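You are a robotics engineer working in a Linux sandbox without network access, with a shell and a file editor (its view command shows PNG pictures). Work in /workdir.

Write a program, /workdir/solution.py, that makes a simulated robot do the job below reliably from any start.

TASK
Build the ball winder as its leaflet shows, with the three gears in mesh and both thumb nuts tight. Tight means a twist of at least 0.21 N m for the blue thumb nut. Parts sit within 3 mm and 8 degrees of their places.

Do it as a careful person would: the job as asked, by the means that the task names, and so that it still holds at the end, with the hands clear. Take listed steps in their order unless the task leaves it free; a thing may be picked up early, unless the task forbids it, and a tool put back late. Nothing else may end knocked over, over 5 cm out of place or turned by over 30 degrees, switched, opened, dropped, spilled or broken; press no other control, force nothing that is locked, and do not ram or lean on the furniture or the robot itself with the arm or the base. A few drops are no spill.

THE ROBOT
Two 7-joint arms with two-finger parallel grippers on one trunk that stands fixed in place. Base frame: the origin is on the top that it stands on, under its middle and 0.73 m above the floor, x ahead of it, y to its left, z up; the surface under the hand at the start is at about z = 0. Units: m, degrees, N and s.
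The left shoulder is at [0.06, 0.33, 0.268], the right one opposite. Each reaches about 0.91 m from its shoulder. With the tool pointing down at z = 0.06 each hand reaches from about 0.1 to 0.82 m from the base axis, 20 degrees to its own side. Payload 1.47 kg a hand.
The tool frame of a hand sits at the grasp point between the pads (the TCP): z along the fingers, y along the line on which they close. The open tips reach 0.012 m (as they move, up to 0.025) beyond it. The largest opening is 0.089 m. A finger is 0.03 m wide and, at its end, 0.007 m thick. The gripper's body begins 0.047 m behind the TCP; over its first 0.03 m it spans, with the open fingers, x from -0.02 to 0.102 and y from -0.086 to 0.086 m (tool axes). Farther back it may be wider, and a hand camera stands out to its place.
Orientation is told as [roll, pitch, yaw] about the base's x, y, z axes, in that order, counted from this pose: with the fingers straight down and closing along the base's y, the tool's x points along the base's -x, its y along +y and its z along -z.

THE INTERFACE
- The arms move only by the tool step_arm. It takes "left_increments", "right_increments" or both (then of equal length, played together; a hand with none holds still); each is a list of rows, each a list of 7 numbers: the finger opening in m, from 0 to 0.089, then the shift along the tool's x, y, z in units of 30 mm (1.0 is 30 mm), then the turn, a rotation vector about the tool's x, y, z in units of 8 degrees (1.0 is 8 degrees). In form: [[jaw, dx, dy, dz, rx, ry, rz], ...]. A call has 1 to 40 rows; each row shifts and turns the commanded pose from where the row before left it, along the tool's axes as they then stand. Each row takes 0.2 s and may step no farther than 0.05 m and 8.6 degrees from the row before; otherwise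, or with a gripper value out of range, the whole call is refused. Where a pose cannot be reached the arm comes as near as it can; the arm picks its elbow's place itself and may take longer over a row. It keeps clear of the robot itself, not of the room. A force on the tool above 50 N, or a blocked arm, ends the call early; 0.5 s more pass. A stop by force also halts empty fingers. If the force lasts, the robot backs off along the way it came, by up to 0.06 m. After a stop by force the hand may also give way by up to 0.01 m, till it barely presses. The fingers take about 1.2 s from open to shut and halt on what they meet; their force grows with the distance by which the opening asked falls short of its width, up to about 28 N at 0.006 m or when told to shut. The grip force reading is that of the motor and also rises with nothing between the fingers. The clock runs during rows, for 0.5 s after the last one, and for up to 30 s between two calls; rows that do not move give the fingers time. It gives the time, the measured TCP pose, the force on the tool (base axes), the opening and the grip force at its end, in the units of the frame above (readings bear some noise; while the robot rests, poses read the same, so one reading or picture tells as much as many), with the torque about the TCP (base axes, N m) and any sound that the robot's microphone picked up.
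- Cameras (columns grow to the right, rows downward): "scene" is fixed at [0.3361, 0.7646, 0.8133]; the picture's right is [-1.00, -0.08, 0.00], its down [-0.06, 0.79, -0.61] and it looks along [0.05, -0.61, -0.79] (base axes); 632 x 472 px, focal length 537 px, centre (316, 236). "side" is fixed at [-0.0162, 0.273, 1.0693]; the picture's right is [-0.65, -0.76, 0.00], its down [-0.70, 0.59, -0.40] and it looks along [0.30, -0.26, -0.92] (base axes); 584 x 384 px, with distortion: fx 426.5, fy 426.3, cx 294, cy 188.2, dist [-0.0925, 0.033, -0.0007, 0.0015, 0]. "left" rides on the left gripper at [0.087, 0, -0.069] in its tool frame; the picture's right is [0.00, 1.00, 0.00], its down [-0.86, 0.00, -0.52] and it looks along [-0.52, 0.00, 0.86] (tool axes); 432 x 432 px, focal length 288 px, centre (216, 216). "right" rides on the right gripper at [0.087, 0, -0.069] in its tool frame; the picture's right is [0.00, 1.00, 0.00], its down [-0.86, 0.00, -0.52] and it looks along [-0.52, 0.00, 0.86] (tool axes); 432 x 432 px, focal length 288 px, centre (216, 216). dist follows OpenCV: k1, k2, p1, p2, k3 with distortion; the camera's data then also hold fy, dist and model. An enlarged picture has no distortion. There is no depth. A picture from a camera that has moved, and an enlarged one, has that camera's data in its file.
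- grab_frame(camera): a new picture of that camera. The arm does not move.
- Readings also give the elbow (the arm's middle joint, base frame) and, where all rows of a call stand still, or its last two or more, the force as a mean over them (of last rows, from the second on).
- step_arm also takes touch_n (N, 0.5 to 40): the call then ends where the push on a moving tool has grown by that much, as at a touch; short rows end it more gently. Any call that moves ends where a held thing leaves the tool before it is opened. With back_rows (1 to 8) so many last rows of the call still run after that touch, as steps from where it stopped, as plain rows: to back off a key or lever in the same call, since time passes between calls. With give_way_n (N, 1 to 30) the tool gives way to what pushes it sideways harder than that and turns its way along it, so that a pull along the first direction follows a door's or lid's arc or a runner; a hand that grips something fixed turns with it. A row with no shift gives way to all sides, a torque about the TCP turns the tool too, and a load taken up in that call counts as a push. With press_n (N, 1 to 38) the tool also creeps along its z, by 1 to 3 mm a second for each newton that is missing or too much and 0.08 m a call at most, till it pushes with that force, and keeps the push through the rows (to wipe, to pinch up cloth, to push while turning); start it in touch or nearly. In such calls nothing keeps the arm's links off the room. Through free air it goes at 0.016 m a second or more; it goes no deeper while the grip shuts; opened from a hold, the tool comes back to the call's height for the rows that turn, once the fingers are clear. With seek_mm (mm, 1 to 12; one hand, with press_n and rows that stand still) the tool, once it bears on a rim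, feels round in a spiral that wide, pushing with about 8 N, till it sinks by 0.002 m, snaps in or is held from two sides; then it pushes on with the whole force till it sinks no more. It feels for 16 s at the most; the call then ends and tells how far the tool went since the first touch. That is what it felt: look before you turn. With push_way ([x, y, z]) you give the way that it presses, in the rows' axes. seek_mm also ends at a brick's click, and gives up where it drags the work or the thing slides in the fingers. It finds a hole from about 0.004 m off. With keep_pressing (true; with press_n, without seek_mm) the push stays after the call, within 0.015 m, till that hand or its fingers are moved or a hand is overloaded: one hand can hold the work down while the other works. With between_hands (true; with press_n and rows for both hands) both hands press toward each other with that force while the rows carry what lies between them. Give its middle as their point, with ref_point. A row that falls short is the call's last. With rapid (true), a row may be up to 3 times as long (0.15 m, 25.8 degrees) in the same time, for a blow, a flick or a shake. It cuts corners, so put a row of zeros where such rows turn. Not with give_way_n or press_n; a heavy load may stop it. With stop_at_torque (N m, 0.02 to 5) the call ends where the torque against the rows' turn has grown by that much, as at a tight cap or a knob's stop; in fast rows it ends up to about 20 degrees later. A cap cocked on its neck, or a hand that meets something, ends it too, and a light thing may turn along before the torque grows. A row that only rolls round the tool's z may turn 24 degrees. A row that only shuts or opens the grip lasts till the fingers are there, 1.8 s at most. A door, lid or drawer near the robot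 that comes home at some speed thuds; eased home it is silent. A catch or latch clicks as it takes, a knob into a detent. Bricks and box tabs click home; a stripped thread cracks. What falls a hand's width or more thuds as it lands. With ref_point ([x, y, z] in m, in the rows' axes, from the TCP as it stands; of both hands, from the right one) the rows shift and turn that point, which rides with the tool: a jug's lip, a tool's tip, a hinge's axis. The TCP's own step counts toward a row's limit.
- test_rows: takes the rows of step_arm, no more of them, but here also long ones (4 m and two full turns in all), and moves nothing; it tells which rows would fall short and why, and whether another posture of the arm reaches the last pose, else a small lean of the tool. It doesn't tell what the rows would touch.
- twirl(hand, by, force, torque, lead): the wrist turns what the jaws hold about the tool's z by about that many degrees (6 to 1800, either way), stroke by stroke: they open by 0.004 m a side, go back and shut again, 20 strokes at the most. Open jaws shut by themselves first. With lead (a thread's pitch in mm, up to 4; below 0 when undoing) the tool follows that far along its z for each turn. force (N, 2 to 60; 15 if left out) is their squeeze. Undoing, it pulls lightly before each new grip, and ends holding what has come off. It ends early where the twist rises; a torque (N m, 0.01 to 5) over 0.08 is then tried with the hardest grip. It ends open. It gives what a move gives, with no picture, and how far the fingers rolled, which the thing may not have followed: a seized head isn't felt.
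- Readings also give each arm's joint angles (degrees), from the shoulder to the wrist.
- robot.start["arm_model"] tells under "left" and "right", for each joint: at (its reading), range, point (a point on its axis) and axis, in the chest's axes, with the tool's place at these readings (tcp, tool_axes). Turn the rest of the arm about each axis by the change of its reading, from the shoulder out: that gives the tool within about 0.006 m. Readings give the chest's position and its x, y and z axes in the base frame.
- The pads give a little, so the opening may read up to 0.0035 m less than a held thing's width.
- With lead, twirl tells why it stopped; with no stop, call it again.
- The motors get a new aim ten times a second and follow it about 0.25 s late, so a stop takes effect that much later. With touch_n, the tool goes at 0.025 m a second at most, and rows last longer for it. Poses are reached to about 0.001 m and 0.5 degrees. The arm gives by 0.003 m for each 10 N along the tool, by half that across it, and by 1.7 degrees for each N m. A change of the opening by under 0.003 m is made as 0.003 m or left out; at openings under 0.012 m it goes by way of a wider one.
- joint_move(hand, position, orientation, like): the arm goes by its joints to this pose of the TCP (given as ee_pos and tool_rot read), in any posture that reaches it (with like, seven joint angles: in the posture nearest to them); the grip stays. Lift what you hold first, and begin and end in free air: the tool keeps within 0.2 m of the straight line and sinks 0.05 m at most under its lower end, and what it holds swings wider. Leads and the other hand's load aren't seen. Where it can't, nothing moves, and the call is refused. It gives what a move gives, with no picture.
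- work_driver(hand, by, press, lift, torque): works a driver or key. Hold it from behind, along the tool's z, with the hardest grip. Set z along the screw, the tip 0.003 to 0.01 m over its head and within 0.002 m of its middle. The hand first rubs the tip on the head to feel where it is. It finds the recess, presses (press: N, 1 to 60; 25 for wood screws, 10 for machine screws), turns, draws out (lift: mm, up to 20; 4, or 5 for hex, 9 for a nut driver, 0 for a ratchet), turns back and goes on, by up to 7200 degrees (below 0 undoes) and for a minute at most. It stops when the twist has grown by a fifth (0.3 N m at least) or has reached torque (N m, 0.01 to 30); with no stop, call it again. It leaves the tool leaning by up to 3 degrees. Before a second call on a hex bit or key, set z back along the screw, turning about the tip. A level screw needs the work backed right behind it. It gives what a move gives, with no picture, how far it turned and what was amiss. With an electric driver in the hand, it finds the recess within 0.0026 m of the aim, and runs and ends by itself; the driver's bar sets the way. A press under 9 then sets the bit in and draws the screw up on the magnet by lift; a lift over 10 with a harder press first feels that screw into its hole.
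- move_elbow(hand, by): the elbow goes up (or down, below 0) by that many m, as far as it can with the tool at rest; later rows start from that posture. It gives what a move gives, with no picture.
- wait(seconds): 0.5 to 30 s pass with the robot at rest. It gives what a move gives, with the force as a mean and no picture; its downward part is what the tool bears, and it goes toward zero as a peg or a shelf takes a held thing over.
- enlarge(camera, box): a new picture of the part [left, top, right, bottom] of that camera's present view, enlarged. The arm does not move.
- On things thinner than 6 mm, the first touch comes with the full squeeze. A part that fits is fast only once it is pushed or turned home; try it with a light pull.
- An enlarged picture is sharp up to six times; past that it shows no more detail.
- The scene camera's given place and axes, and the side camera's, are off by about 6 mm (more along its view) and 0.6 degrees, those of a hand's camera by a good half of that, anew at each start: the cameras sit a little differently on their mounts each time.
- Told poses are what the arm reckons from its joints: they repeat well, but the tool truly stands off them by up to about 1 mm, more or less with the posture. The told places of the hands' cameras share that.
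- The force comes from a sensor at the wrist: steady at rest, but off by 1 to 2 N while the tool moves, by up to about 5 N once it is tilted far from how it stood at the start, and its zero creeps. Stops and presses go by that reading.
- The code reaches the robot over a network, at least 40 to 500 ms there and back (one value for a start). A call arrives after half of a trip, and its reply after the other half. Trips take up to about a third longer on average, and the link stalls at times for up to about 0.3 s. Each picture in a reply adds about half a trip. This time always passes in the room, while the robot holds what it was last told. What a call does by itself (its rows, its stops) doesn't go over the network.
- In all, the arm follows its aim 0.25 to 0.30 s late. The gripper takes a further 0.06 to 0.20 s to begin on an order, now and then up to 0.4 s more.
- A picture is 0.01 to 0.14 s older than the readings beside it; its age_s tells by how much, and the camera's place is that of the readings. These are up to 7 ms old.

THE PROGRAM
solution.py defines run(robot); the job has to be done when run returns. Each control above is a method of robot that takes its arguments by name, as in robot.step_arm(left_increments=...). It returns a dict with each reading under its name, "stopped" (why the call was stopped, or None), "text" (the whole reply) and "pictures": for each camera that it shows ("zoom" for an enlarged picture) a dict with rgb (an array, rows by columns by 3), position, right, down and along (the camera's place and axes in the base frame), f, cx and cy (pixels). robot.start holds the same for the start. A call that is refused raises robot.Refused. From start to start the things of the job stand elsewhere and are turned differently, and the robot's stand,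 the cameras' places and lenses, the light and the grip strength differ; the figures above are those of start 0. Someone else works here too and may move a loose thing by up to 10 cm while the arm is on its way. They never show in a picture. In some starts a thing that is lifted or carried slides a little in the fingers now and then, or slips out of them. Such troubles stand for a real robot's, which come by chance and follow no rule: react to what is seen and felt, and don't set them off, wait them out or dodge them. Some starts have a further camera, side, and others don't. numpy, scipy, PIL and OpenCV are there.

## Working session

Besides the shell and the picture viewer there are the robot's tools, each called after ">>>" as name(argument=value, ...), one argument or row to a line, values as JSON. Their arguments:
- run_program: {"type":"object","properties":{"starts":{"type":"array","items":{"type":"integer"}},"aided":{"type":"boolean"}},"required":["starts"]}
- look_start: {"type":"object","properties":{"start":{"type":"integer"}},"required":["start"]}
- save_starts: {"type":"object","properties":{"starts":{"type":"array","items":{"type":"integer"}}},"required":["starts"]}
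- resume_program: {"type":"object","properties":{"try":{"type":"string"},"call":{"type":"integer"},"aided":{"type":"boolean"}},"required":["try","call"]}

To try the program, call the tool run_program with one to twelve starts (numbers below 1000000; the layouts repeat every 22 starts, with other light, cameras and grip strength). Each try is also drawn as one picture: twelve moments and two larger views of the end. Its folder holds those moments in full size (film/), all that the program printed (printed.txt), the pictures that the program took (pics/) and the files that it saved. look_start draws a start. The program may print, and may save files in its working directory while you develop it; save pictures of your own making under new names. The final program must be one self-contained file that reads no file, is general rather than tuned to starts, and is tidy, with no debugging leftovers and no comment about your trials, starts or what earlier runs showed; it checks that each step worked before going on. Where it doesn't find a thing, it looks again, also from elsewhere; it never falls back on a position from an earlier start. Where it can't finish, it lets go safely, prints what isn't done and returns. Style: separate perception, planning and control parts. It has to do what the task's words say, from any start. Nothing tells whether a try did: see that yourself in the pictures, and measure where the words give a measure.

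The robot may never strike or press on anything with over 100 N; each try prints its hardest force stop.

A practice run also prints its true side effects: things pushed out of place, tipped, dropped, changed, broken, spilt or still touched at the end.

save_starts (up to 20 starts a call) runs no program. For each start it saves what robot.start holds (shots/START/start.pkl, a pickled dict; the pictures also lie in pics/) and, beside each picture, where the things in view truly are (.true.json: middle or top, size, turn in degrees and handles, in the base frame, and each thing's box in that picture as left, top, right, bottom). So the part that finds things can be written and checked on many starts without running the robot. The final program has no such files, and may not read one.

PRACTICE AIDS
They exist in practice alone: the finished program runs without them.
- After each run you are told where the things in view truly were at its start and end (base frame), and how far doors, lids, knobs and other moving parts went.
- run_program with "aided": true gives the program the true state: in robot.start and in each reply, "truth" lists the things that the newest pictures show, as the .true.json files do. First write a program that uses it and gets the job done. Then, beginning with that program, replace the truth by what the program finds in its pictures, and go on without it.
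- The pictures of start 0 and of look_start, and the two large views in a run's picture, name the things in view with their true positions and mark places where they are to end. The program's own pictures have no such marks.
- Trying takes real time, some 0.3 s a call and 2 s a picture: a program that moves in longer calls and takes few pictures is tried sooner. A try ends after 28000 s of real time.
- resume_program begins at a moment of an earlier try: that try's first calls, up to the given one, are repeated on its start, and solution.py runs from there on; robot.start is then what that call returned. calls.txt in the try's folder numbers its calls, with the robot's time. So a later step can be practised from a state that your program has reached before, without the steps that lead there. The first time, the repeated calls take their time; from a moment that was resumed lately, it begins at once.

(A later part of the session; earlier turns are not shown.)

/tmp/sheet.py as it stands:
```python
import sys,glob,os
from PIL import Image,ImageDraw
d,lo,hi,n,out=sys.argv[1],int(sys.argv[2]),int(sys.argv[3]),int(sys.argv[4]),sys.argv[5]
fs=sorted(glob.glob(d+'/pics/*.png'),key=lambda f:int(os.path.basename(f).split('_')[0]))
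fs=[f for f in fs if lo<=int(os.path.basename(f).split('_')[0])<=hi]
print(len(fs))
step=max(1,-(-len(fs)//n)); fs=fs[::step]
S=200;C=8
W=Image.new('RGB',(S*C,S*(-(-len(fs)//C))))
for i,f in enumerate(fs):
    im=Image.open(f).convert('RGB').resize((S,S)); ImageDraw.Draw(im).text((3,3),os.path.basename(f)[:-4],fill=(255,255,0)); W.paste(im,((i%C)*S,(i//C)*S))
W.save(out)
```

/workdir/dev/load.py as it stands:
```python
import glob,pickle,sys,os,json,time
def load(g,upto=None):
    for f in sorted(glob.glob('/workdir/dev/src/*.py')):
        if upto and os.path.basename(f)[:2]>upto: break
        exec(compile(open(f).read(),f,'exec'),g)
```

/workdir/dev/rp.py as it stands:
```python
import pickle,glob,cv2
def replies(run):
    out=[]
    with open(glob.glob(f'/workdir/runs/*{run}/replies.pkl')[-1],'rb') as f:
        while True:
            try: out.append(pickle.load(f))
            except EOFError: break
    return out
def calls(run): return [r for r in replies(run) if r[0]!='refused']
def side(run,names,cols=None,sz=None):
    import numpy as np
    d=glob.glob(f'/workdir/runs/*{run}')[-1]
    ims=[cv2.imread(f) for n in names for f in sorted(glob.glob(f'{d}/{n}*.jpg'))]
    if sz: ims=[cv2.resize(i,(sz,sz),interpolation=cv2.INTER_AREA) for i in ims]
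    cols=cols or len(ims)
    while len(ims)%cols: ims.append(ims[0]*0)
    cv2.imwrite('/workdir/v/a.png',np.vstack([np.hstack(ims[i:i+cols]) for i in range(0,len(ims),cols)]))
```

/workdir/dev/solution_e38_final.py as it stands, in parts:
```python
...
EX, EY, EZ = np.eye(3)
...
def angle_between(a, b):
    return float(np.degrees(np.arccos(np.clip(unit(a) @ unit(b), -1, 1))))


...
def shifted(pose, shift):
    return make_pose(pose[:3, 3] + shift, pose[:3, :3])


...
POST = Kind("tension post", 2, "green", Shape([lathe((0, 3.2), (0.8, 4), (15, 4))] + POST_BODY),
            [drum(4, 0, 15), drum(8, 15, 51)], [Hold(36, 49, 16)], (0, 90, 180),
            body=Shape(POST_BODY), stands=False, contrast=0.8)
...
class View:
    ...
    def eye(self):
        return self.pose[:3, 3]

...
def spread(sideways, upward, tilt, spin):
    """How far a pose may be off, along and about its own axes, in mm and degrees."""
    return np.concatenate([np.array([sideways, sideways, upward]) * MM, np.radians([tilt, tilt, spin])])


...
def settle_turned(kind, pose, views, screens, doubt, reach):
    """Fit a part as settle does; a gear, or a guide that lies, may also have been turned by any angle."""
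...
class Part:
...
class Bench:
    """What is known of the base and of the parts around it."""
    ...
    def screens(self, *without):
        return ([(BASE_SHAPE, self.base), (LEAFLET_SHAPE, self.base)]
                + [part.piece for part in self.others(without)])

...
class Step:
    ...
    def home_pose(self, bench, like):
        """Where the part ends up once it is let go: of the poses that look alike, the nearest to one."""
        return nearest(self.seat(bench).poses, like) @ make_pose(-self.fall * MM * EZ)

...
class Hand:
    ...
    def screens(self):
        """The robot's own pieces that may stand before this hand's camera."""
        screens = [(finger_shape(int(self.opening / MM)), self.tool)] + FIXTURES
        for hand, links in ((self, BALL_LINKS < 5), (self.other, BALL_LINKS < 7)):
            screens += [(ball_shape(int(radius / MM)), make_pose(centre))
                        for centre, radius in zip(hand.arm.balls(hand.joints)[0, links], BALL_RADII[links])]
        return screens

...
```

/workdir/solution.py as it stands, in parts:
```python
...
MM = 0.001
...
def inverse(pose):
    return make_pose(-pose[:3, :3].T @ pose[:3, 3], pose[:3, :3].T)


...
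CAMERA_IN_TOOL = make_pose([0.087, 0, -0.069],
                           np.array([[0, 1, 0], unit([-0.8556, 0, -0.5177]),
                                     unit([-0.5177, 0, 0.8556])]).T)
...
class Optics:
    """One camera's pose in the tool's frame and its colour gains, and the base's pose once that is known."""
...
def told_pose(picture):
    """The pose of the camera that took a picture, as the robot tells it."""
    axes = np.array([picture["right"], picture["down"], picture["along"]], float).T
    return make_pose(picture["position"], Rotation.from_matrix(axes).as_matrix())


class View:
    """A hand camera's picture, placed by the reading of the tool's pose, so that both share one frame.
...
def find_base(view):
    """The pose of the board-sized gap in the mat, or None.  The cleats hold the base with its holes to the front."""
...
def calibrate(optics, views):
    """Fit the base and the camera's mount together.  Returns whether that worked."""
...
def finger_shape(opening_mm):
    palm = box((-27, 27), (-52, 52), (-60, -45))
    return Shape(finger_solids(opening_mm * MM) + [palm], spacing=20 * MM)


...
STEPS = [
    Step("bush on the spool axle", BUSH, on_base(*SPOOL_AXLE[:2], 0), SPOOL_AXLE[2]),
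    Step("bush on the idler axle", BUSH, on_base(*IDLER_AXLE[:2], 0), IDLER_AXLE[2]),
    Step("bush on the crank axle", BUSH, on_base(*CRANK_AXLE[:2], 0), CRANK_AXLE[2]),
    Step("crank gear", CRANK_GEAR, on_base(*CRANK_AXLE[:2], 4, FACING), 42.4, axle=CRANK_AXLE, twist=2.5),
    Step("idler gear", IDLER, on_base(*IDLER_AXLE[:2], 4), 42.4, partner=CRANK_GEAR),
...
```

View /tmp/s1.png

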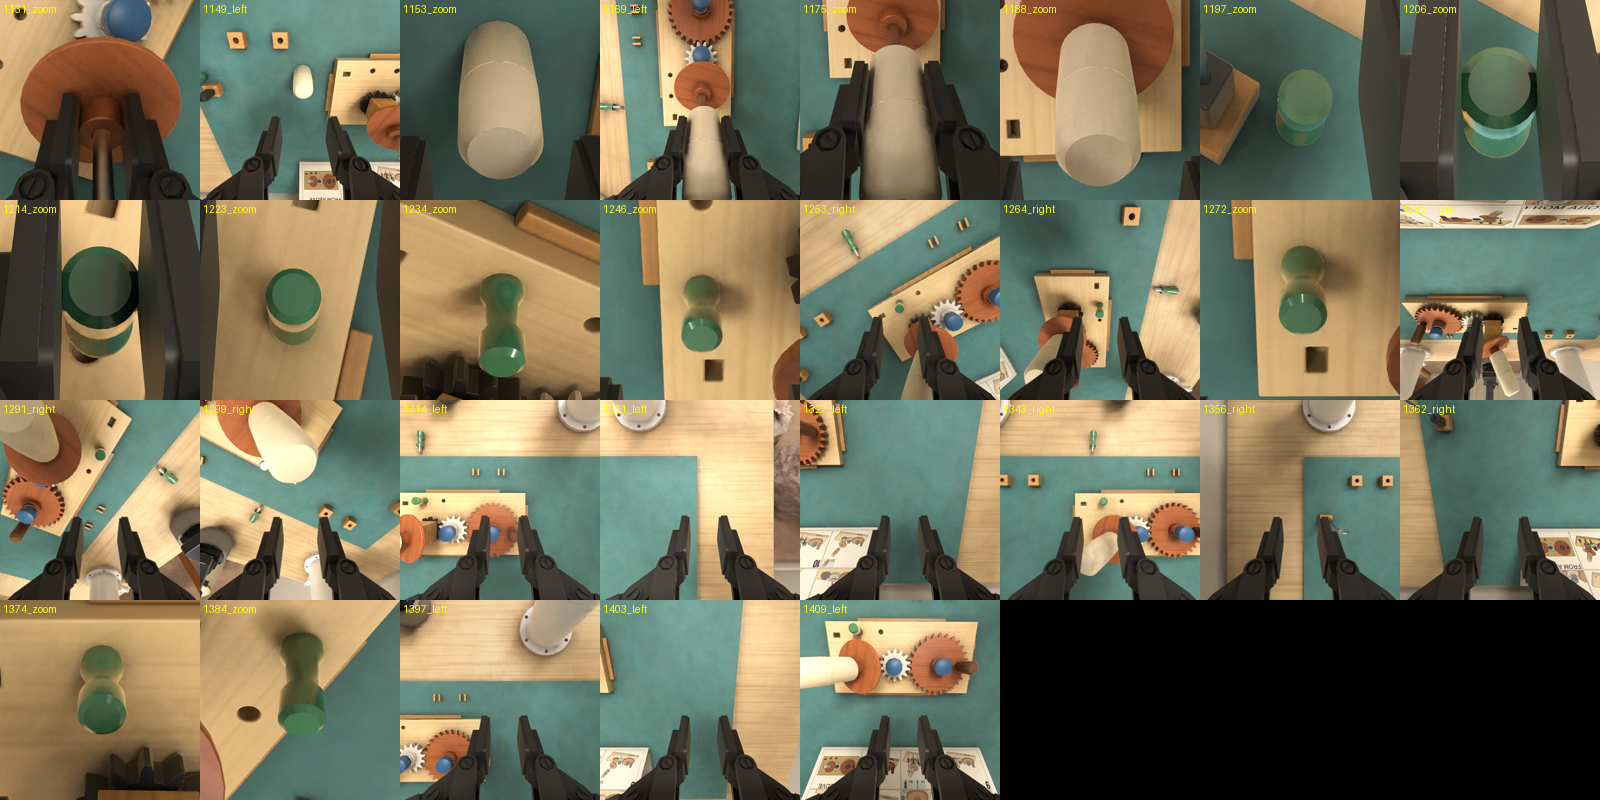

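```bash
cd /workdir/dev; cat rv.py; sed -n 1,60p sim.py; ls ../runs/046_start420/pics | grep png | sort -n | awk -F_ '$1<130 || ($1>1190 && $1<1285)' | tr '\n' ' '; grep -n "def seated" -A22 ../solution.py; grep -n "^def settle" -A22 ../solution.py; grep -n "FAIR_SCORE =\|GOOD_SCORE =\|FAIR_SCORE, " ../solution.py
```

```text
# rebuild the Views of a run from replies.pkl
from load import *; load(globals()); exec(open('/workdir/dev/dbg.py').read())
import rp,re
np.set_printoptions(precision=2,suppress=True,linewidth=170)
def parse(s):
    m=re.search(r'\(([-\d.]+) ([-\d.]+) ([-\d.]+)\) tilt ([-\d.]+)@([-\d.]+) yaw ([-\d.]+)',s);x,y,z,t,h,yaw=map(float,m.groups())
    R=swing(EZ,turn(EZ,h)@turn(EY,t)@EZ) if t>1e-6 else np.eye(3)
    best=min(np.arange(-180,180,0.05),key=lambda a:abs(wrap(heading(R@[np.cos(np.radians(a)),np.sin(np.radians(a)),0])-yaw)))
    return make_pose(np.array([x,y,z])*MM,R@turn(EZ,best))
class Run:
    def __init__(s,run):
        s.dir=glob.glob(f'/workdir/runs/*{run}')[-1]; s.calls=rp.calls(run); s.notes=open(s.dir+'/notes.txt').read().splitlines()
        s.optics={}; s.old=int(s.dir.split('/')[-1][:3])<37
        if os.path.exists(s.dir+'/optics.pkl'):
            for h,(m,g,b) in pickle.load(open(s.dir+'/optics.pkl','rb')).items(): s.optics[h]=Optics(m if np.linalg.norm(m[:3,3])>0.05 else CAMERA_IN_TOOL@m,g,b)
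        else:
          for l in s.notes:
            if ' calibrated ' in l:
                h=l.split()[2];a,b=re.findall(r'\([^)]*\) tilt \S+ yaw \S+',l);s.optics[h]=Optics(CAMERA_IN_TOOL@parse(b),np.ones(3),parse(a))
    def reading(s,n):
        while 'left_ee_pos' not in s.calls[n][2]: n-=1
        return s.calls[n][2]
    def view(s,n,fingers=True):
        c,a,r=s.calls[n];h=a['camera'];p=r['pictures']['zoom' if c=='enlarge' else h];p=dict(p,rgb=cv2.imdecode(p['rgb'],1))
        q=s.reading(n);tool=make_pose(q[h+'_ee_pos'],Rotation.from_euler('xyz',q[h+'_tool_rot'],degrees=True).as_matrix()@TOOL_DOWN)
        if s.old: tool=told_pose(p)@inverse(CAMERA_IN_TOOL)
        return View(p,s.optics[h],tool,[(finger_shape(int(q[h+'_opening']/MM)),tool)] if fingers else [])
    def pics(s,a,b): return [n for n in range(a,b+1) if s.calls[n][0] in('enlarge','grab_frame')]
# a Job with the state of a recorded run at some step, for offline planning
from load import *; load(globals()); exec(open('/workdir/dev/dbg.py').read())
import rp,re,rv
np.set_printoptions(precision=2,suppress=True,linewidth=170)
KN={k.name:k for k in KINDS}
def trace(*a): pass
def note(*a): print('   ',*a)
def job_at(run,title=None,call=None):
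    R=rv.Run(run)
    class Rob: start=R.calls[0][2]
    job=Job(Rob());b=job.bench;b.base=R.optics['right'].base
    for h in HANDS: job.hands[h].optics=R.optics[h]
    steps={s.title:s for s in STEPS};cur=None;last=None
    for l in R.notes:
        n=int(l.split()[0][1:])
        if call and n>call: break
        m=re.match(r'#\d+ stock (.*?) ([\d.]+) (\(.*)',l)
        if m and float(m[2])>0.3: b.parts.append(Part(KN[m[1]],rv.parse(m[3])))
        m=re.match(r'#\d+ (?:remeasure|study) ([a-z ]*?) \d .*-> (\(.*)',l)
        if m and 'UNSURE' not in l:
            p=rv.parse(m[2]);c=b.of_kind(KN[m[1]],'loose')
            if c: last=min(c,key=lambda q:distance(q.pose[:3,3],p[:3,3]));last.pose=p
        m=re.match(r'#\d+ ===== (.*)',l)
        if m:
            if cur: last.pose=cur.seat(b).poses[0];last.state='fitted'
            cur=steps[m[1]]
            if m[1]==title: break
    job.rig.readings=R.reading(n)
    for h in job.hands.values(): h.aim=h.tool
    return job,cur
000_left.png 000_right.png 000_scene.png 000_side.png 025_left.png 028_left.png 029_zoom.png 034_left.png 035_zoom.png 040_left.png 041_zoom.png 045_left.png 046_zoom.png 050_left.png 053_left.png 057_left.png 061_left.png 064_left.png 068_left.png 085_right.png 089_right.png 090_zoom.png 095_right.png 096_zoom.png 101_right.png 102_zoom.png 105_right.png 106_zoom.png 110_right.png 113_right.png 123_right.png 126_right.png 1196_left.png 1197_zoom.png 1200_zoom.png 1206_zoom.png 1213_left.png 1214_zoom.png 1218_zoom.png 1223_zoom.png 1229_zoom.png 1234_zoom.png 1241_zoom.png 1246_zoom.png 1250_zoom.png 1253_right.png 1257_right.png 1264_right.png 1267_zoom.png 1272_zoom.png 1276_zoom.png 1282_right.png 2173:    def seated(self, home, seen):
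2174-        """The home pose turned as the part was seen to be, or None if the part does not sit there."""
2175-        off = inverse(home) @ seen
2176-        spin = wrap(heading(off[:3, 0]), self.kind.period) if self.kind.period else 0.0
2177-        placed = np.hypot(*off[:2, 3]) < 3.5 * MM and abs(off[2, 3]) < 2.5 * MM
2178-        square = angle_between(off[:3, 2], EZ) < 4 and abs(spin) < self.twist
2179-        return spun(home, spin) if placed and square else None
2180-
2181-
2182-STEPS = [
2183-    Step("bush on the spool axle", BUSH, on_base(*SPOOL_AXLE[:2], 0), SPOOL_AXLE[2]),
2184-    Step("bush on the idler axle", BUSH, on_base(*IDLER_AXLE[:2], 0), IDLER_AXLE[2]),
2185-    Step("bush on the crank axle", BUSH, on_base(*CRANK_AXLE[:2], 0), CRANK_AXLE[2]),
2186-    Step("crank gear", CRANK_GEAR, on_base(*CRANK_AXLE[:2], 4, FACING), 42.4, axle=CRANK_AXLE, twist=2.5),
2187-    Step("idler gear", IDLER, on_base(*IDLER_AXLE[:2], 4), 42.4, partner=CRANK_GEAR),
2188-    Step("spool gear", SPOOL_GEAR, on_base(*SPOOL_AXLE[:2], 4), 26, partner=IDLER),
2189-    Step("washer on the idler axle", WASHER, on_base(*IDLER_AXLE[:2], 30), 16.4, fall=4, home=3),
2190-    Step("washer on the crank axle", WASHER, on_base(*CRANK_AXLE[:2], 30), 16.4, fall=4, home=3),
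2191-    Step("thumb nut on the idler axle", NUT, on_base(*IDLER_AXLE[:2], 33), 13.4, home=7.6),
2192-    Step("thumb nut on the crank axle", NUT, on_base(*CRANK_AXLE[:2], 33), 13.4, home=7.6),
2193-    Step("crank grip", CRANK_GRIP, PIN_ON_CRANK, 40, host=CRANK_GEAR, axle=CRANK_AXLE),
2194-    Step("spool head", HEAD, on_base(0, 0, 16.2), 11.5, host=SPOOL_GEAR, axle=SPOOL_AXLE),
2195-    Step("spool disc", DISC, PIN_ON_HEAD, 57.7, host=HEAD, axle=SPOOL_AXLE),
931:def settle(kind, pose, views, screens, doubt, reach=3.0):
932-    """Fit a part to the views from a guess that is good to about reach mm, and rate the result."""
933-    doubt = doubt if kind.period else np.append(doubt[:5], 1e-6)
934-    coarse, fine = ([r for r in reaches if r <= reach] for reaches in ((5, 4, 3, 2.5, 2), (1, 1, 0.7, 0.5)))
935-    fit = Fit(kind.shape, pose, views, doubt, screens)
936-    fit.refine(*coarse, colour=kind.colour, body=kind.body)
937-    fit.search(np.minimum(2 * doubt, spread(1.5, 1.5, 0, 0))).refine(*fine)
938-    lying = abs(pose[2, 2]) < 0.5
939-    for slide in (0, 5, -5, 10, -10)[:5 if lying else 1] if coarse else ():
940-        if fit.support < 0.55:
941-            guess = pose @ make_pose(slide * MM * EZ)
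942-            plain = Fit(kind.shape, guess, views, doubt, screens).refine(*coarse, *fine)
943-            fit = max(fit, plain, key=lambda f: f.support)
944-    inside, around = colour_share(kind, fit.pose, views, screens)
945-    return Sighting(fit.pose, float(np.sqrt(fit.support) * max(inside - around, 0)), fit.support)
946-
947-
948-def turned_to_marker(kind, pose, views, screens):
949-    """A gear turned by whole teeth to where the views speak most for its marker, or least against it."""
950-    def evidence(teeth):
951-        fit = Fit(kind.marker, spun(pose, pitch * teeth), views, spread(1, 1, 1, 1), screens).refine(0.5)
952-        return (fit.support - 0.35) * fit.seen - 3 * MM * min(abs(teeth), 3)
953-
--
959:def settle_turned(kind, pose, views, screens, doubt, reach):
960-    """Fit a part as settle does; a gear, or a guide that lies, may also have been turned by any angle."""
961-    found = settle(kind, pose, views, screens, doubt, reach)
962-    for quarter in (1, -1, 2) if kind.teeth else ():
963-        if found.support < 0.6:
964-            other = settle(kind, spun(pose, quarter * 90 / kind.teeth), views, screens, doubt, reach)
965-            found = max(found, other, key=lambda sighting: sighting.support)
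966-    if kind is GUIDE and found.score > 0.1 and found.pose[2, 2] < 0.8:
967-        others = [settle(kind, spun(found.pose, roll), views, screens, doubt, reach) for roll in range(0, 180, 30)]
968-        found = max(found, *others, key=lambda sighting: sighting.support)
969-    if kind.marker and found.score > 0:
970-        pose = turned_to_marker(kind, found.pose, views, screens)
971-        found = settle(kind, pose, views, screens, spread(1, 1, 2, 2), 0.7)
972-    return found
973-
974-
975-def views_of(place, views, most=4):
976-    """The views that show a place best, none of them hidden there."""
977-    def off_centre(view):
978-        return distance(view.project(place), view.size / 2)
979-
980-    def shows(view):
981-        pixel = view.project(place)
837:GOOD_SCORE, FAIR_SCORE = 0.45, 0.3
```

```bash
cd /workdir; grep -n "^class Fit" -A150 solution.py | sed -n 1,190p
```

```text
734:class Fit:
735-    """Brings a shape's edges onto the edges in some views, by least squares.
736-
737-    The doubt holds along and about the axes of a frame, by default at the
738-    shape's middle.  Riders are further (shape, pose) pairs that move with it.
739-    Besides the pose the fit finds each view's wobble and, when calibrating, a
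740-    correction to the mount of the camera that took the views.
741-    """
742-
743-    def __init__(self, shape, pose, views, doubt, screens=(), frame=None, riders=(),
744-                 wobble=WOBBLE, calibrating=False):
745-        self.pieces, self.views = [(shape, pose), *riders], views
746-        self.frame = pose @ make_pose(shape.middle) if frame is None else frame
747-        self.screens = [[screens_before(view, *piece, [*screens, *self.pieces[:i], *self.pieces[i + 1:]], doubt[0])
748-                         for i, piece in enumerate(self.pieces)] for view in views]
749-        mount = MOUNT_SPREAD if calibrating else np.zeros(6)
750-        self.prior = np.maximum(np.concatenate([doubt, mount, np.full(3 * len(views), wobble)]), 1e-7) ** -2.0
751-        self.values = np.zeros(len(self.prior))
752-        self.support = self.seen = 0.0
753-
754-    @property
755-    def motion(self):
756-        return self.frame @ twisted(self.values[:6]) @ inverse(self.frame)
757-
758-    @property
759-    def pose(self):
760-        return self.motion @ self.pieces[0][1]
761-
762-    @property
763-    def mount_change(self):
764-        return twisted(self.values[6:12])
765-
766-    def motion_in(self, number):
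767-        """How the shape seems to have moved, as seen in one of the views."""
768-        camera = self.views[number].pose
769-        wobbled = shifted(self.motion, self.values[12 + 3 * number:15 + 3 * number])
770-        return camera @ inverse(self.mount_change) @ inverse(camera) @ wobbled
771-
772-    def _edges(self, body=None):
773-        """For each view and piece: the edges expected, the pixels per metre there, and their rows."""
774-        for number, (view, screens) in enumerate(zip(self.views, self.screens)):
775-            for (shape, pose), before in zip(self.pieces, screens):
776-                edges = expected_edges(view, body or shape, self.motion_in(number) @ pose, before)
777-                if len(edges.points) >= 5:
778-                    yield view, edges, view.scale(edges.points.mean(0)), self._rows(number, edges)
779-
780-    def search(self, limits):
781-        """Try a grid of motions within these limits, and take the one that meets the most edges."""
782-        lever = np.repeat([1, self.pieces[0][0].reach], 3)
783-        counts = np.ceil(limits * lever / (0.3 * MM))
784-        while np.prod(2 * counts + 1) > 5000:
785-            counts = np.ceil(counts * 0.9 - 0.5).clip(counts > 0)
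786-        grid = np.array(list(itertools.product(*(np.arange(-n, n + 1) * limit / max(n, 1)
787-                                                 for n, limit in zip(counts, limits)))), np.float32)
788-        tolerance = 0.6 * (limits * lever / np.maximum(counts, 1)).max()
789-        votes = np.zeros(len(grid))
790-        for view, edges, scale, rows in self._edges():
791-            moves = rows[:, :6].astype(np.float32) @ grid.T
792-            offsets, _, _, strength = edge_profiles(view, edges, float(np.abs(moves).max()) + 2)
793-            step = offsets[1] - offsets[0]
794-            blur = np.hypot(tolerance * scale, 0.7) / step
795-            met = cv2.GaussianBlur(edge_quality(strength), (int(2.5 * blur) * 2 + 1, 1), blur) * blur
796-            index = ((moves - offsets[0]) / step + 0.5).astype(np.int32)
797-            share = edges.weights / scale * np.where(edges.outline, 1, 0.6)
798-            votes += share @ np.take_along_axis(np.minimum(met, 0.4), index, axis=1)
799-        votes *= 1 - 0.04 * ((grid / np.maximum(limits, 1e-9)) ** 2).sum(1)
800-        self.values[:6] += grid[votes.argmax()] * (votes.max() > 0)
801-        return self
802-
803-    def refine(self, *reaches_mm, colour=None, body=None):
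804-        """One step for each reach, the distance within which edges are looked for.
805-
806-        With a colour, only the outline counts; with a body, only that piece of the shape.
807-        """
808-        for reach in reaches_mm:
809-            normal, pull = np.diag(self.prior), -self.prior * self.values
810-            matched = self.seen = 0.0
811-            for view, edges, scale, rows in self._edges(body):
812-                pixels = max(2.0, reach * MM * scale)
813-                offsets, confidence = find_edges(view, edges, pixels, colour)
814-                weights = edge_weights(edges, offsets, confidence, pixels)
815-                normal += rows.T @ (rows * weights[:, None])
816-                pull += rows.T @ (weights * offsets)
817-                share = edges.weights / scale * np.where(edges.outline, 1, 0.3)
818-                met = confidence * np.exp(-0.5 * (offsets / (0.6 + 0.15 * MM * scale)) ** 2)
819-                matched += share @ met
820-                self.seen += share @ np.where(edges.plain, 1, np.sqrt(met))
821-            self.values = self.values + np.linalg.solve(normal, pull)
822-            self.support = matched / max(self.seen, 1e-9)
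823-        return self
824-
825-    def _rows(self, number, edges):
826-        """How each edge sample moves in a view as each of the values changes."""
827-        view = self.views[number]
828-        slopes, own, camera = edge_gradients(view, edges), self.frame[:3, :3], view.pose[:3, :3]
829-        pivot = self.frame[:3, 3] + own @ self.values[:3]
830-        rows = np.zeros((len(slopes), len(self.values)))
831-        rows[:, :12] = np.hstack([slopes @ own, np.cross(edges.points - pivot, slopes) @ own,
832-                                  -slopes @ camera, -np.cross(edges.points - view.eye, slopes) @ camera])
833-        rows[:, 12 + 3 * number:15 + 3 * number] = slopes
834-        return rows
835-
836-
837-GOOD_SCORE, FAIR_SCORE = 0.45, 0.3
838-
839-
840-@dataclass
841-class Sighting:
842-    """A pose that explains some pictures, and how well it does, from 0 to 1."""
843-    pose: np.ndarray
844-    score: float
845-    support: float = 0.0        # the share of its edges that the pictures show
846-
847-
848-def resting_turns(kind, tilt):
849-    """Orientations in which the part may lie with its axis tilted this much."""
850-    headings = (0,) if tilt in (0, 180) else range(0, 360, 18 if tilt > 30 else 45)
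851-    if kind.teeth:
852-        spins = np.linspace(0, 360 / kind.teeth, 6 if tilt == 0 else 3 if tilt < 30 else 1, endpoint=False)
853-    else:
854-        spins = np.arange(0, max(kind.period, 1), 15 if tilt < 30 else 90)
855-    return [turn(EZ, h) @ turn(EY, tilt) @ turn(EZ, spin - h * (tilt < 30))
856-            for h in headings for spin in spins]
857-
858-
859-class SilhouetteSearch:
860-    """Slides a part's silhouette over the patches of its colour round a place in several views."""
861-    CELL = 1.2 * MM
862-
863-    def __init__(self, kind, place, radius, views, screens, ground):
864-        self.shape, self.body, self.place, self.ground = kind.shape, kind.body, place, ground
865-        self.half = int(1.4 * kind.body.reach / self.CELL)
866-        self.slack = int((1.3 * radius + 0.02 + 0.6 * kind.body.reach) / self.CELL)
867-        steps = np.arange(-radius, radius + MM, 1.5 * MM)
868-        self.grid = np.array(list(itertools.product(place[0] + steps, place[1] + steps,
869-                                                    np.array(kind.perches) * MM)))
870-        self.patches = [self._patch(view, kind.colour, screens) for view in views]
871-
872-    def _patch(self, view, colour, screens):
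873-        zoom = 1 / (view.scale(self.place) * self.CELL)
874-        evidence = (view.likeness(colour) - 0.5) * view.free(screens, self.ground(self.place))
875-        evidence = cv2.GaussianBlur(evidence, (0, 0), 0.4 / zoom)
876-        side = 2 * (self.half + self.slack) + 1
877-        corner = side // 2 - zoom * view.project(self.place)
878-        return view, zoom, cv2.warpAffine(evidence, np.column_stack([zoom * np.eye(2), corner]), (side, side))
879-
880-    def best_pose(self, matrix):
881-        """The best resting pose with this orientation, and its evidence."""
882-        corners = (self.body.corners - self.body.middle) @ matrix.T
883-        feet = (self.shape.corners - self.body.middle) @ matrix.T
884-        feet = feet[feet[:, 2] < feet[:, 2].min() + BOARD_LEVEL]
```

```bash
cd /workdir/dev; cat > t420.py <<'EOF'
from load import *; load(globals())
def note(*a): pass
def trace(*a): pass
import json,glob,os,pickle
from PIL import Image
np.set_printoptions(precision=2,suppress=True,linewidth=170)
D='/workdir/runs/046_start420/pics/'
def pic(n):
    f=glob.glob(D+'%03d_*.png'%n)[0]; p=json.load(open(f[:-4]+'.json')); p['rgb']=np.array(Image.open(f).convert('RGB')); return p
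def view(n,o,opening=0.089):
    p=pic(n)
    if glob.glob(D+'%03d_zoom.png'%n):
        pass
    tool=told_pose(p)@inverse(CAMERA_IN_TOOL)
    return View(p,o,tool,[(finger_shape(int(opening/MM)),tool)])
if __name__=='__main__':
    print({k:v for k,v in pic(28).items() if k!='rgb'}); print({k:v for k,v in pic(29).items() if k!='rgb'})
EOF
python3 t420.py; grep -n "^class View" -A62 ../solution.py
```

```text
{'position': [0.3493, 0.0325, 0.3114], 'right': [0.0015, 1.0, 0.0024], 'down': [1.0, -0.0015, -0.0001], 'along': [-0.0001, 0.0025, -1.0], 'f': 287.9, 'cx': 216.0, 'cy': 216.0, 'age_s': 0.042}
{'position': [0.3493, 0.0325, 0.3114], 'right': [0.0015, 1.0, 0.0025], 'down': [1.0, -0.0015, -0.0001], 'along': [-0.0001, 0.0025, -1.0], 'f': 787.1, 'cx': 385.5, 'cy': 289.8, 'age_s': 0.047}
513:class View:
514-    """A hand camera's picture, placed by the reading of the tool's pose, so that both share one frame.
515-
516-    The screens are (shape, pose) pairs of things that stand in the camera's way.
517-    """
518-
519-    def __init__(self, picture, optics, tool, screens):
520-        self.picture, self.optics, self.tool = picture, optics, tool
521-        self.rgb = picture["rgb"]
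522-        self.f = picture["f"]
523-        self.centre = np.array([picture["cx"], picture["cy"]]) - 0.5
524-        self.size = np.array(self.rgb.shape[1::-1])
525-        self.pose = tool @ optics.mount
526-        self.screens = [screen for screen in screens if self.may_show(*screen)]
527-        self._smoothed, self._likeness = {}, {}
528-
529-    def renewed(self):
530-        """The same picture under the camera's latest calibration."""
531-        return View(self.picture, self.optics, self.tool, self.screens)
532-
533-    def may_show(self, shape, pose):
534-        sight = apply(pose, shape.middle) - self.eye
535-        half_field = angle_between(*self.rays([(0, 0), self.size])) / 2
536-        size = np.degrees(np.arcsin(min(1, shape.reach / np.linalg.norm(sight))))
537-        return size == 90 or angle_between(sight, self.rays(self.size / 2)) < half_field + size + 2
538-
539-    @property
540-    def eye(self):
541-        return self.pose[:3, 3]
542-
543-    def project(self, points):
544-        local = (np.asarray(points) - self.eye) @ self.pose[:3, :3]
545-        return self.centre + self.f * local[..., :2] / np.maximum(local[..., 2:], 1e-3)
546-
547-    def rays(self, pixels):
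548-        flat = (np.asarray(pixels, float) - self.centre) / self.f
549-        return unit(np.concatenate([flat, np.ones_like(flat[..., :1])], -1) @ self.pose[:3, :3].T)
550-
551-    def on_level(self, pixels, z):
552-        rays = self.rays(pixels)
553-        return self.eye + rays * (z - self.eye[2]) / np.minimum(rays[..., 2:], -1e-3)
554-
555-    def inside(self, pixels, border=2):
556-        return ((pixels >= border) & (pixels <= self.size - 1 - border)).all(-1)
557-
558-    def scale(self, point):
559-        """Pixels per metre at a point."""
560-        return self.f / max((point - self.eye) @ self.pose[:3, 2], 1e-3)
561-
562-    def smoothed(self, sigma):
563-        """The picture as brightness and two colour differences, blurred."""
564-        if sigma not in self._smoothed:
565-            opponent = self.rgb.astype(np.float32) @ EDGE_COLOURS.T
566-            self._smoothed[sigma] = cv2.GaussianBlur(opponent, (0, 0), sigma)
567-        return self._smoothed[sigma]
568-
569-    def likeness(self, material):
570-        if material not in self._likeness:
571-            self._likeness = {material: likeness_table(material).ravel()[self.colour_numbers]}
572-        return self._likeness[material]
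573-
574-    @functools.cached_property
575-    def colour_numbers(self):
```

```bash
cd /workdir/dev; cat > t420b.py <<'EOF'
from t420 import *
O={}
for h,ns in (('left',[25,28,29,34,35,40,41,45,46]),('right',[85,89,90,95,96,101,102,105,106])):
    o=Optics(CAMERA_IN_TOOL.copy()); vs=[view(n,o) for n in ns]; o.base=find_base(vs[0]); print(h,calibrate(o,vs),o.base[:3,3]/MM,o.gains); O[h]=o
pickle.dump({h:(o.mount,o.gains,o.base) for h,o in O.items()},open('/tmp/o420.pkl','wb'))
base=O['right'].base; st=STEPS[14]; home=base@st.place if hasattr(st,'place') else None
print(st)
EOF
python3 t420b.py 2>&1 | cut -c1-300 | head; grep -n "^class Step" -A50 ../solution.py; grep -n "^def colour_share" -A25 ../solution.py; grep -n "    def screens" -A10 ../solution.py | head -14
```

```text
left True [345.26  40.9   32.5 ] [0.94 1.01 1.05]
right True [344.78  40.05  28.41] [0.95 1.01 1.04]
Step(title='inner tension post', kind=Kind(name='tension post', count=2, colour='green', shape=<t420.Shape object at 0x7f8a8e29a7b0>, blocks=[Block(pose=array([[1.  , 0.  , 0.  , 0.  ],
       [0.  , 1.  , 0.  , 0.  ],
       [0.  , 0.  , 1.  , 0.01],
       [0.  , 0.  , 0.  , 1.  ]]), half=(0.004, 0.004, 0.0075), round=True, padding=0.0), Block(pose=array([[1.  , 0.  , 0.  , 0.  ],
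       [0.  , 1.  , 0.  , 0.  ],
       [0.  , 0.  , 1.  , 0.03],
       [0.  , 0.  , 0.  , 1.  ]]), half=(0.008, 0.008, 0.018000000000000002), round=True, padding=0.0)], holds=[Hold(bottom=36, top=49, width=16, azimuths=(0, 15, 30, 45, 60, 75, 90, 105, 120, 135, 150, 165, 180, 195, 210, 225, 240, 255, 270, 285, 300, 315, 330, 345), cost=0.0, spare=False)], rests=
       [ 0.  ,  1.  ,  0.  , -0.08],
2143:class Step:
2144-    """One part of the leaflet: where it sits on the base or, if it has one, on its host."""
2145-    title: str
2146-    kind: Kind
2147-    pose: np.ndarray
2148-    entry: float            # mm above its seat at which it meets its pin or hole
2149-    host: Kind = None
2150-    partner: Kind = None    # the gear that it meshes with
2151-    fall: float = 0.0       # mm above its seat at which it is let go, where the fingers have no room
2152-    home: float = 1.5       # mm above its seat to which a push must at least bring it
2153-    axle: tuple = None      # the axle round which it turns, if it must end up FACING the right way
2154-    twist: float = 12.0     # how far it may be turned from the way that it was to go on
2155-
2156-    def mate(self, bench):
2157-        """The fitted part whose turn matters to this one, if there is one."""
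2158-        return next((part for part in bench.in_state("fitted") if part.kind in (self.host, self.partner)), None)
2159-
2160-    def seat(self, bench):
2161-        pose = (self.mate(bench).pose if self.host else bench.base) @ self.pose
2162-        if self.partner:
2163-            pose = meshing(self.kind, pose, self.mate(bench))
2164-        if self.kind is HEAD:
2165-            pose = min((spun(pose, a) for a in SQUARE), key=lambda p: p[:3, 0] @ bench.base[:3, 1])
2166-        pose = pose @ make_pose(self.fall * MM * EZ)
2167-        return Seat(look_alikes(self.kind, pose), (self.entry - self.fall) * MM, pose[:3, 2])
2168-
2169-    def home_pose(self, bench, like):
2170-        """Where the part ends up once it is let go: of the poses that look alike, the nearest to one."""
2171-        return nearest(self.seat(bench).poses, like) @ make_pose(-self.fall * MM * EZ)
2172-
2173-    def seated(self, home, seen):
2174-        """The home pose turned as the part was seen to be, or None if the part does not sit there."""
2175-        off = inverse(home) @ seen
2176-        spin = wrap(heading(off[:3, 0]), self.kind.period) if self.kind.period else 0.0
2177-        placed = np.hypot(*off[:2, 3]) < 3.5 * MM and abs(off[2, 3]) < 2.5 * MM
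2178-        square = angle_between(off[:3, 2], EZ) < 4 and abs(spin) < self.twist
2179-        return spun(home, spin) if placed and square else None
2180-
2181-
2182-STEPS = [
2183-    Step("bush on the spool axle", BUSH, on_base(*SPOOL_AXLE[:2], 0), SPOOL_AXLE[2]),
2184-    Step("bush on the idler axle", BUSH, on_base(*IDLER_AXLE[:2], 0), IDLER_AXLE[2]),
2185-    Step("bush on the crank axle", BUSH, on_base(*CRANK_AXLE[:2], 0), CRANK_AXLE[2]),
2186-    Step("crank gear", CRANK_GEAR, on_base(*CRANK_AXLE[:2], 4, FACING), 42.4, axle=CRANK_AXLE, twist=2.5),
2187-    Step("idler gear", IDLER, on_base(*IDLER_AXLE[:2], 4), 42.4, partner=CRANK_GEAR),
2188-    Step("spool gear", SPOOL_GEAR, on_base(*SPOOL_AXLE[:2], 4), 26, partner=IDLER),
2189-    Step("washer on the idler axle", WASHER, on_base(*IDLER_AXLE[:2], 30), 16.4, fall=4, home=3),
2190-    Step("washer on the crank axle", WASHER, on_base(*CRANK_AXLE[:2], 30), 16.4, fall=4, home=3),
2191-    Step("thumb nut on the idler axle", NUT, on_base(*IDLER_AXLE[:2], 33), 13.4, home=7.6),
2192-    Step("thumb nut on the crank axle", NUT, on_base(*CRANK_AXLE[:2], 33), 13.4, home=7.6),
2193-    Step("crank grip", CRANK_GRIP, PIN_ON_CRANK, 40, host=CRANK_GEAR, axle=CRANK_AXLE),
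918:def colour_share(kind, pose, views, screens):
919-    """How much of the part's silhouette has its colour, and how much of a band around it."""
920-    inside, around, ground = [], [], apply(pose, kind.body.corners)[:, 2].min()
921-    for view in views:
922-        free, likeness = view.free(screens, ground), view.likeness(kind.colour)
923-        covered = view.mask(screens_before(view, kind.shape, pose, screens), 1.5 * MM, ground + 5 * MM)
924-        body = view.mask([(kind.body, pose)])
925-        near, far = (view.mask([(kind.shape, pose)], grow) for grow in (1.5 * MM, 5 * MM))
926-        inside.append(likeness[body & ~covered])
927-        around.append(likeness[far & ~near & free])
928-    return tuple(float(np.concatenate(shares + [[0]]).mean()) for shares in (inside, around))
929-
930-
931-def settle(kind, pose, views, screens, doubt, reach=3.0):
932-    """Fit a part to the views from a guess that is good to about reach mm, and rate the result."""
933-    doubt = doubt if kind.period else np.append(doubt[:5], 1e-6)
934-    coarse, fine = ([r for r in reaches if r <= reach] for reaches in ((5, 4, 3, 2.5, 2), (1, 1, 0.7, 0.5)))
935-    fit = Fit(kind.shape, pose, views, doubt, screens)
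936-    fit.refine(*coarse, colour=kind.colour, body=kind.body)
937-    fit.search(np.minimum(2 * doubt, spread(1.5, 1.5, 0, 0))).refine(*fine)
938-    lying = abs(pose[2, 2]) < 0.5
939-    for slide in (0, 5, -5, 10, -10)[:5 if lying else 1] if coarse else ():
940-        if fit.support < 0.55:
941-            guess = pose @ make_pose(slide * MM * EZ)
942-            plain = Fit(kind.shape, guess, views, doubt, screens).refine(*coarse, *fine)
943-            fit = max(fit, plain, key=lambda f: f.support)
1164:    def screens(self, *without):
1165-        return ([(BASE_SHAPE, self.base), (LEAFLET_SHAPE, self.base)]
1166-                + [part.piece for part in self.others(without)])
1167-
1168-    def blocks(self, *without):
1169-        if self.base is None:
1170-            return [slab((-1000, 1000), (520 * side, 1500 * side), (0, 2000)) for side in (1, -1)]
1171-        return ([block.at(self.base) for block in GROUND_BLOCKS + ROOM_BLOCKS + BASE_BLOCKS] + self.perches
1172-                + [block for part in self.others(without) for block in part.blocks])
1173-
1174-    def ground(self, points):
--
2449:    def screens(self):
2450-        """The robot's own pieces that may stand before this hand's camera."""
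```

```bash
cd /workdir/dev; cat > t420c.py <<'EOF'
from t420 import *
O={h:Optics(*v) for h,v in pickle.load(open('/tmp/o420.pkl','rb')).items()}
base=O['right'].base; st=STEPS[14]; home=base@st.pose
def fitted(base):
    b=Bench(); b.base=base
    for s in STEPS[:14]:
        b.parts.append(Part(s.kind,s.home_pose(b,np.eye(4)),'fitted')) ; b.parts[-1].state='fitted'
    return b
b=fitted(base); screens=b.screens()
def show(tag,f,bias=np.eye(4)):
    off=inverse(home)@inverse(bias)@f.pose
    print(tag,'score %.2f support %.2f'%(f.score,f.support),off[:3,3]/MM,'tilt %.1f'%angle_between(off[:3,2],EZ))
if __name__=='__main__':
  o=O['left']; bias=o.base@inverse(base)
  vs=[view(n,o,0.026) for n in (1223,1229,1234)]
  for k in (1,2,3):
    show('check L %d'%k,settle_turned(POST,bias@home,vs[:k],screens,spread(1,1,1.5,5),1.5),bias)
    show('check L nobias %d'%k,settle_turned(POST,home,vs[:k],screens,spread(1,1,1.5,5),1.5),bias)
  for h,ns in (('right',(1241,1246,1250)),('right',(1267,1272,1276))):
    vs=[view(n,O[h],0.026) for n in ns]
    for z in (0,3,6): show('seat %s %s %d'%(h,ns,z),settle_turned(POST,shifted(home,z*MM*EZ),vs,screens,spread(1.5,1.5,4,8),2))
    show('study',settle_turned(POST,home,vs,screens,spread(4,4,8,10),3))
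EOF
python3 t420c.py; sed -n 1150,1235p ../runs/046_start420/calls.txt | awk '{printf "%s:%s ",$1,$4}'
```

```text
check L 1 score 0.42 support 0.34 [ 1.34 -1.35  0.94] tilt 4.1
check L nobias 1 score 0.31 support 0.19 [-0.77  0.89 -4.65] tilt 0.7
check L 2 score 0.40 support 0.38 [-1.41  0.03  0.87] tilt 0.2
check L nobias 2 score 0.26 support 0.18 [-2.53  1.36 -3.42] tilt 1.0
check L 3 score 0.38 support 0.32 [ 0.64  0.73 -0.46] tilt 0.2
check L nobias 3 score 0.27 support 0.17 [-0.77  0.31 -2.73] tilt 0.5
seat right (1241, 1246, 1250) 0 score 0.52 support 0.55 [ 0.06 -0.24  0.19] tilt 0.1
seat right (1241, 1246, 1250) 3 score 0.52 support 0.55 [ 0.02 -0.17  0.46] tilt 0.2
seat right (1241, 1246, 1250) 6 score 0.33 support 0.25 [-0.02 -0.69  3.66] tilt 1.1
study score 0.52 support 0.55 [ 0.06 -0.23  0.22] tilt 0.2
seat right (1267, 1272, 1276) 0 score 0.53 support 0.59 [ 0.14 -0.53  0.18] tilt 0.1
seat right (1267, 1272, 1276) 3 score 0.54 support 0.60 [ 0.17 -0.47  0.28] tilt 0.1
seat right (1267, 1272, 1276) 6 score 0.45 support 0.44 [ 0.02 -0.01  1.76] tilt 0.3
study score 0.53 support 0.59 [ 0.16 -0.57  0.2 ] tilt 0.1
1150:enlarge 1151:joint_move 1152:joint_move 1153:joint_move 1154:wait 1155:enlarge 1156:joint_move 1157:joint_move 1158:joint_move 1159:wait 1160:enlarge 1161:joint_move 1162:joint_move 1163:joint_move 1164:joint_move 1165:joint_move 1166:wait 1167:enlarge 1168:joint_move 1169:joint_move 1170:joint_move 1171:wait 1172:enlarge 1173:joint_move 1174:joint_move 1175:wait 1176:enlarge 1177:joint_move 1178:wait 1179:grab_frame 1180:joint_move 1181:joint_move 1182:wait 1183:grab_frame 1184:joint_move 1185:joint_move 1186:joint_move 1187:joint_move 1188:joint_move 1189:wait 1190:grab_frame 1191:joint_move 1192:wait 1193:enlarge 1194:joint_move 1195:joint_move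 1196:joint_move 1197:wait 1198:enlarge 1199:joint_move 1200:joint_move 1201:wait 1202:enlarge 1203:joint_move 1204:joint_move 1205:joint_move 1206:joint_move 1207:wait 1208:grab_frame 1209:joint_move 1210:joint_move 1211:wait 1212:grab_frame 1213:joint_move 1214:joint_move 1215:joint_move 1216:wait 1217:grab_frame 1218:joint_move 1219:joint_move 1220:wait 1221:grab_frame 1222:joint_move 1223:joint_move 1224:wait 1225:grab_frame 1226:joint_move 1227:joint_move 1228:joint_move 1229:wait 1230:grab_frame 1231:joint_move 1232:joint_move 1233:joint_move 1234:joint_move 1235:joint_move 
```

```bash
cd /workdir/runs/046_start420; python3 /tmp/sheet.py . 1420 3800 72 /tmp/s2.png
```

```text
475
```

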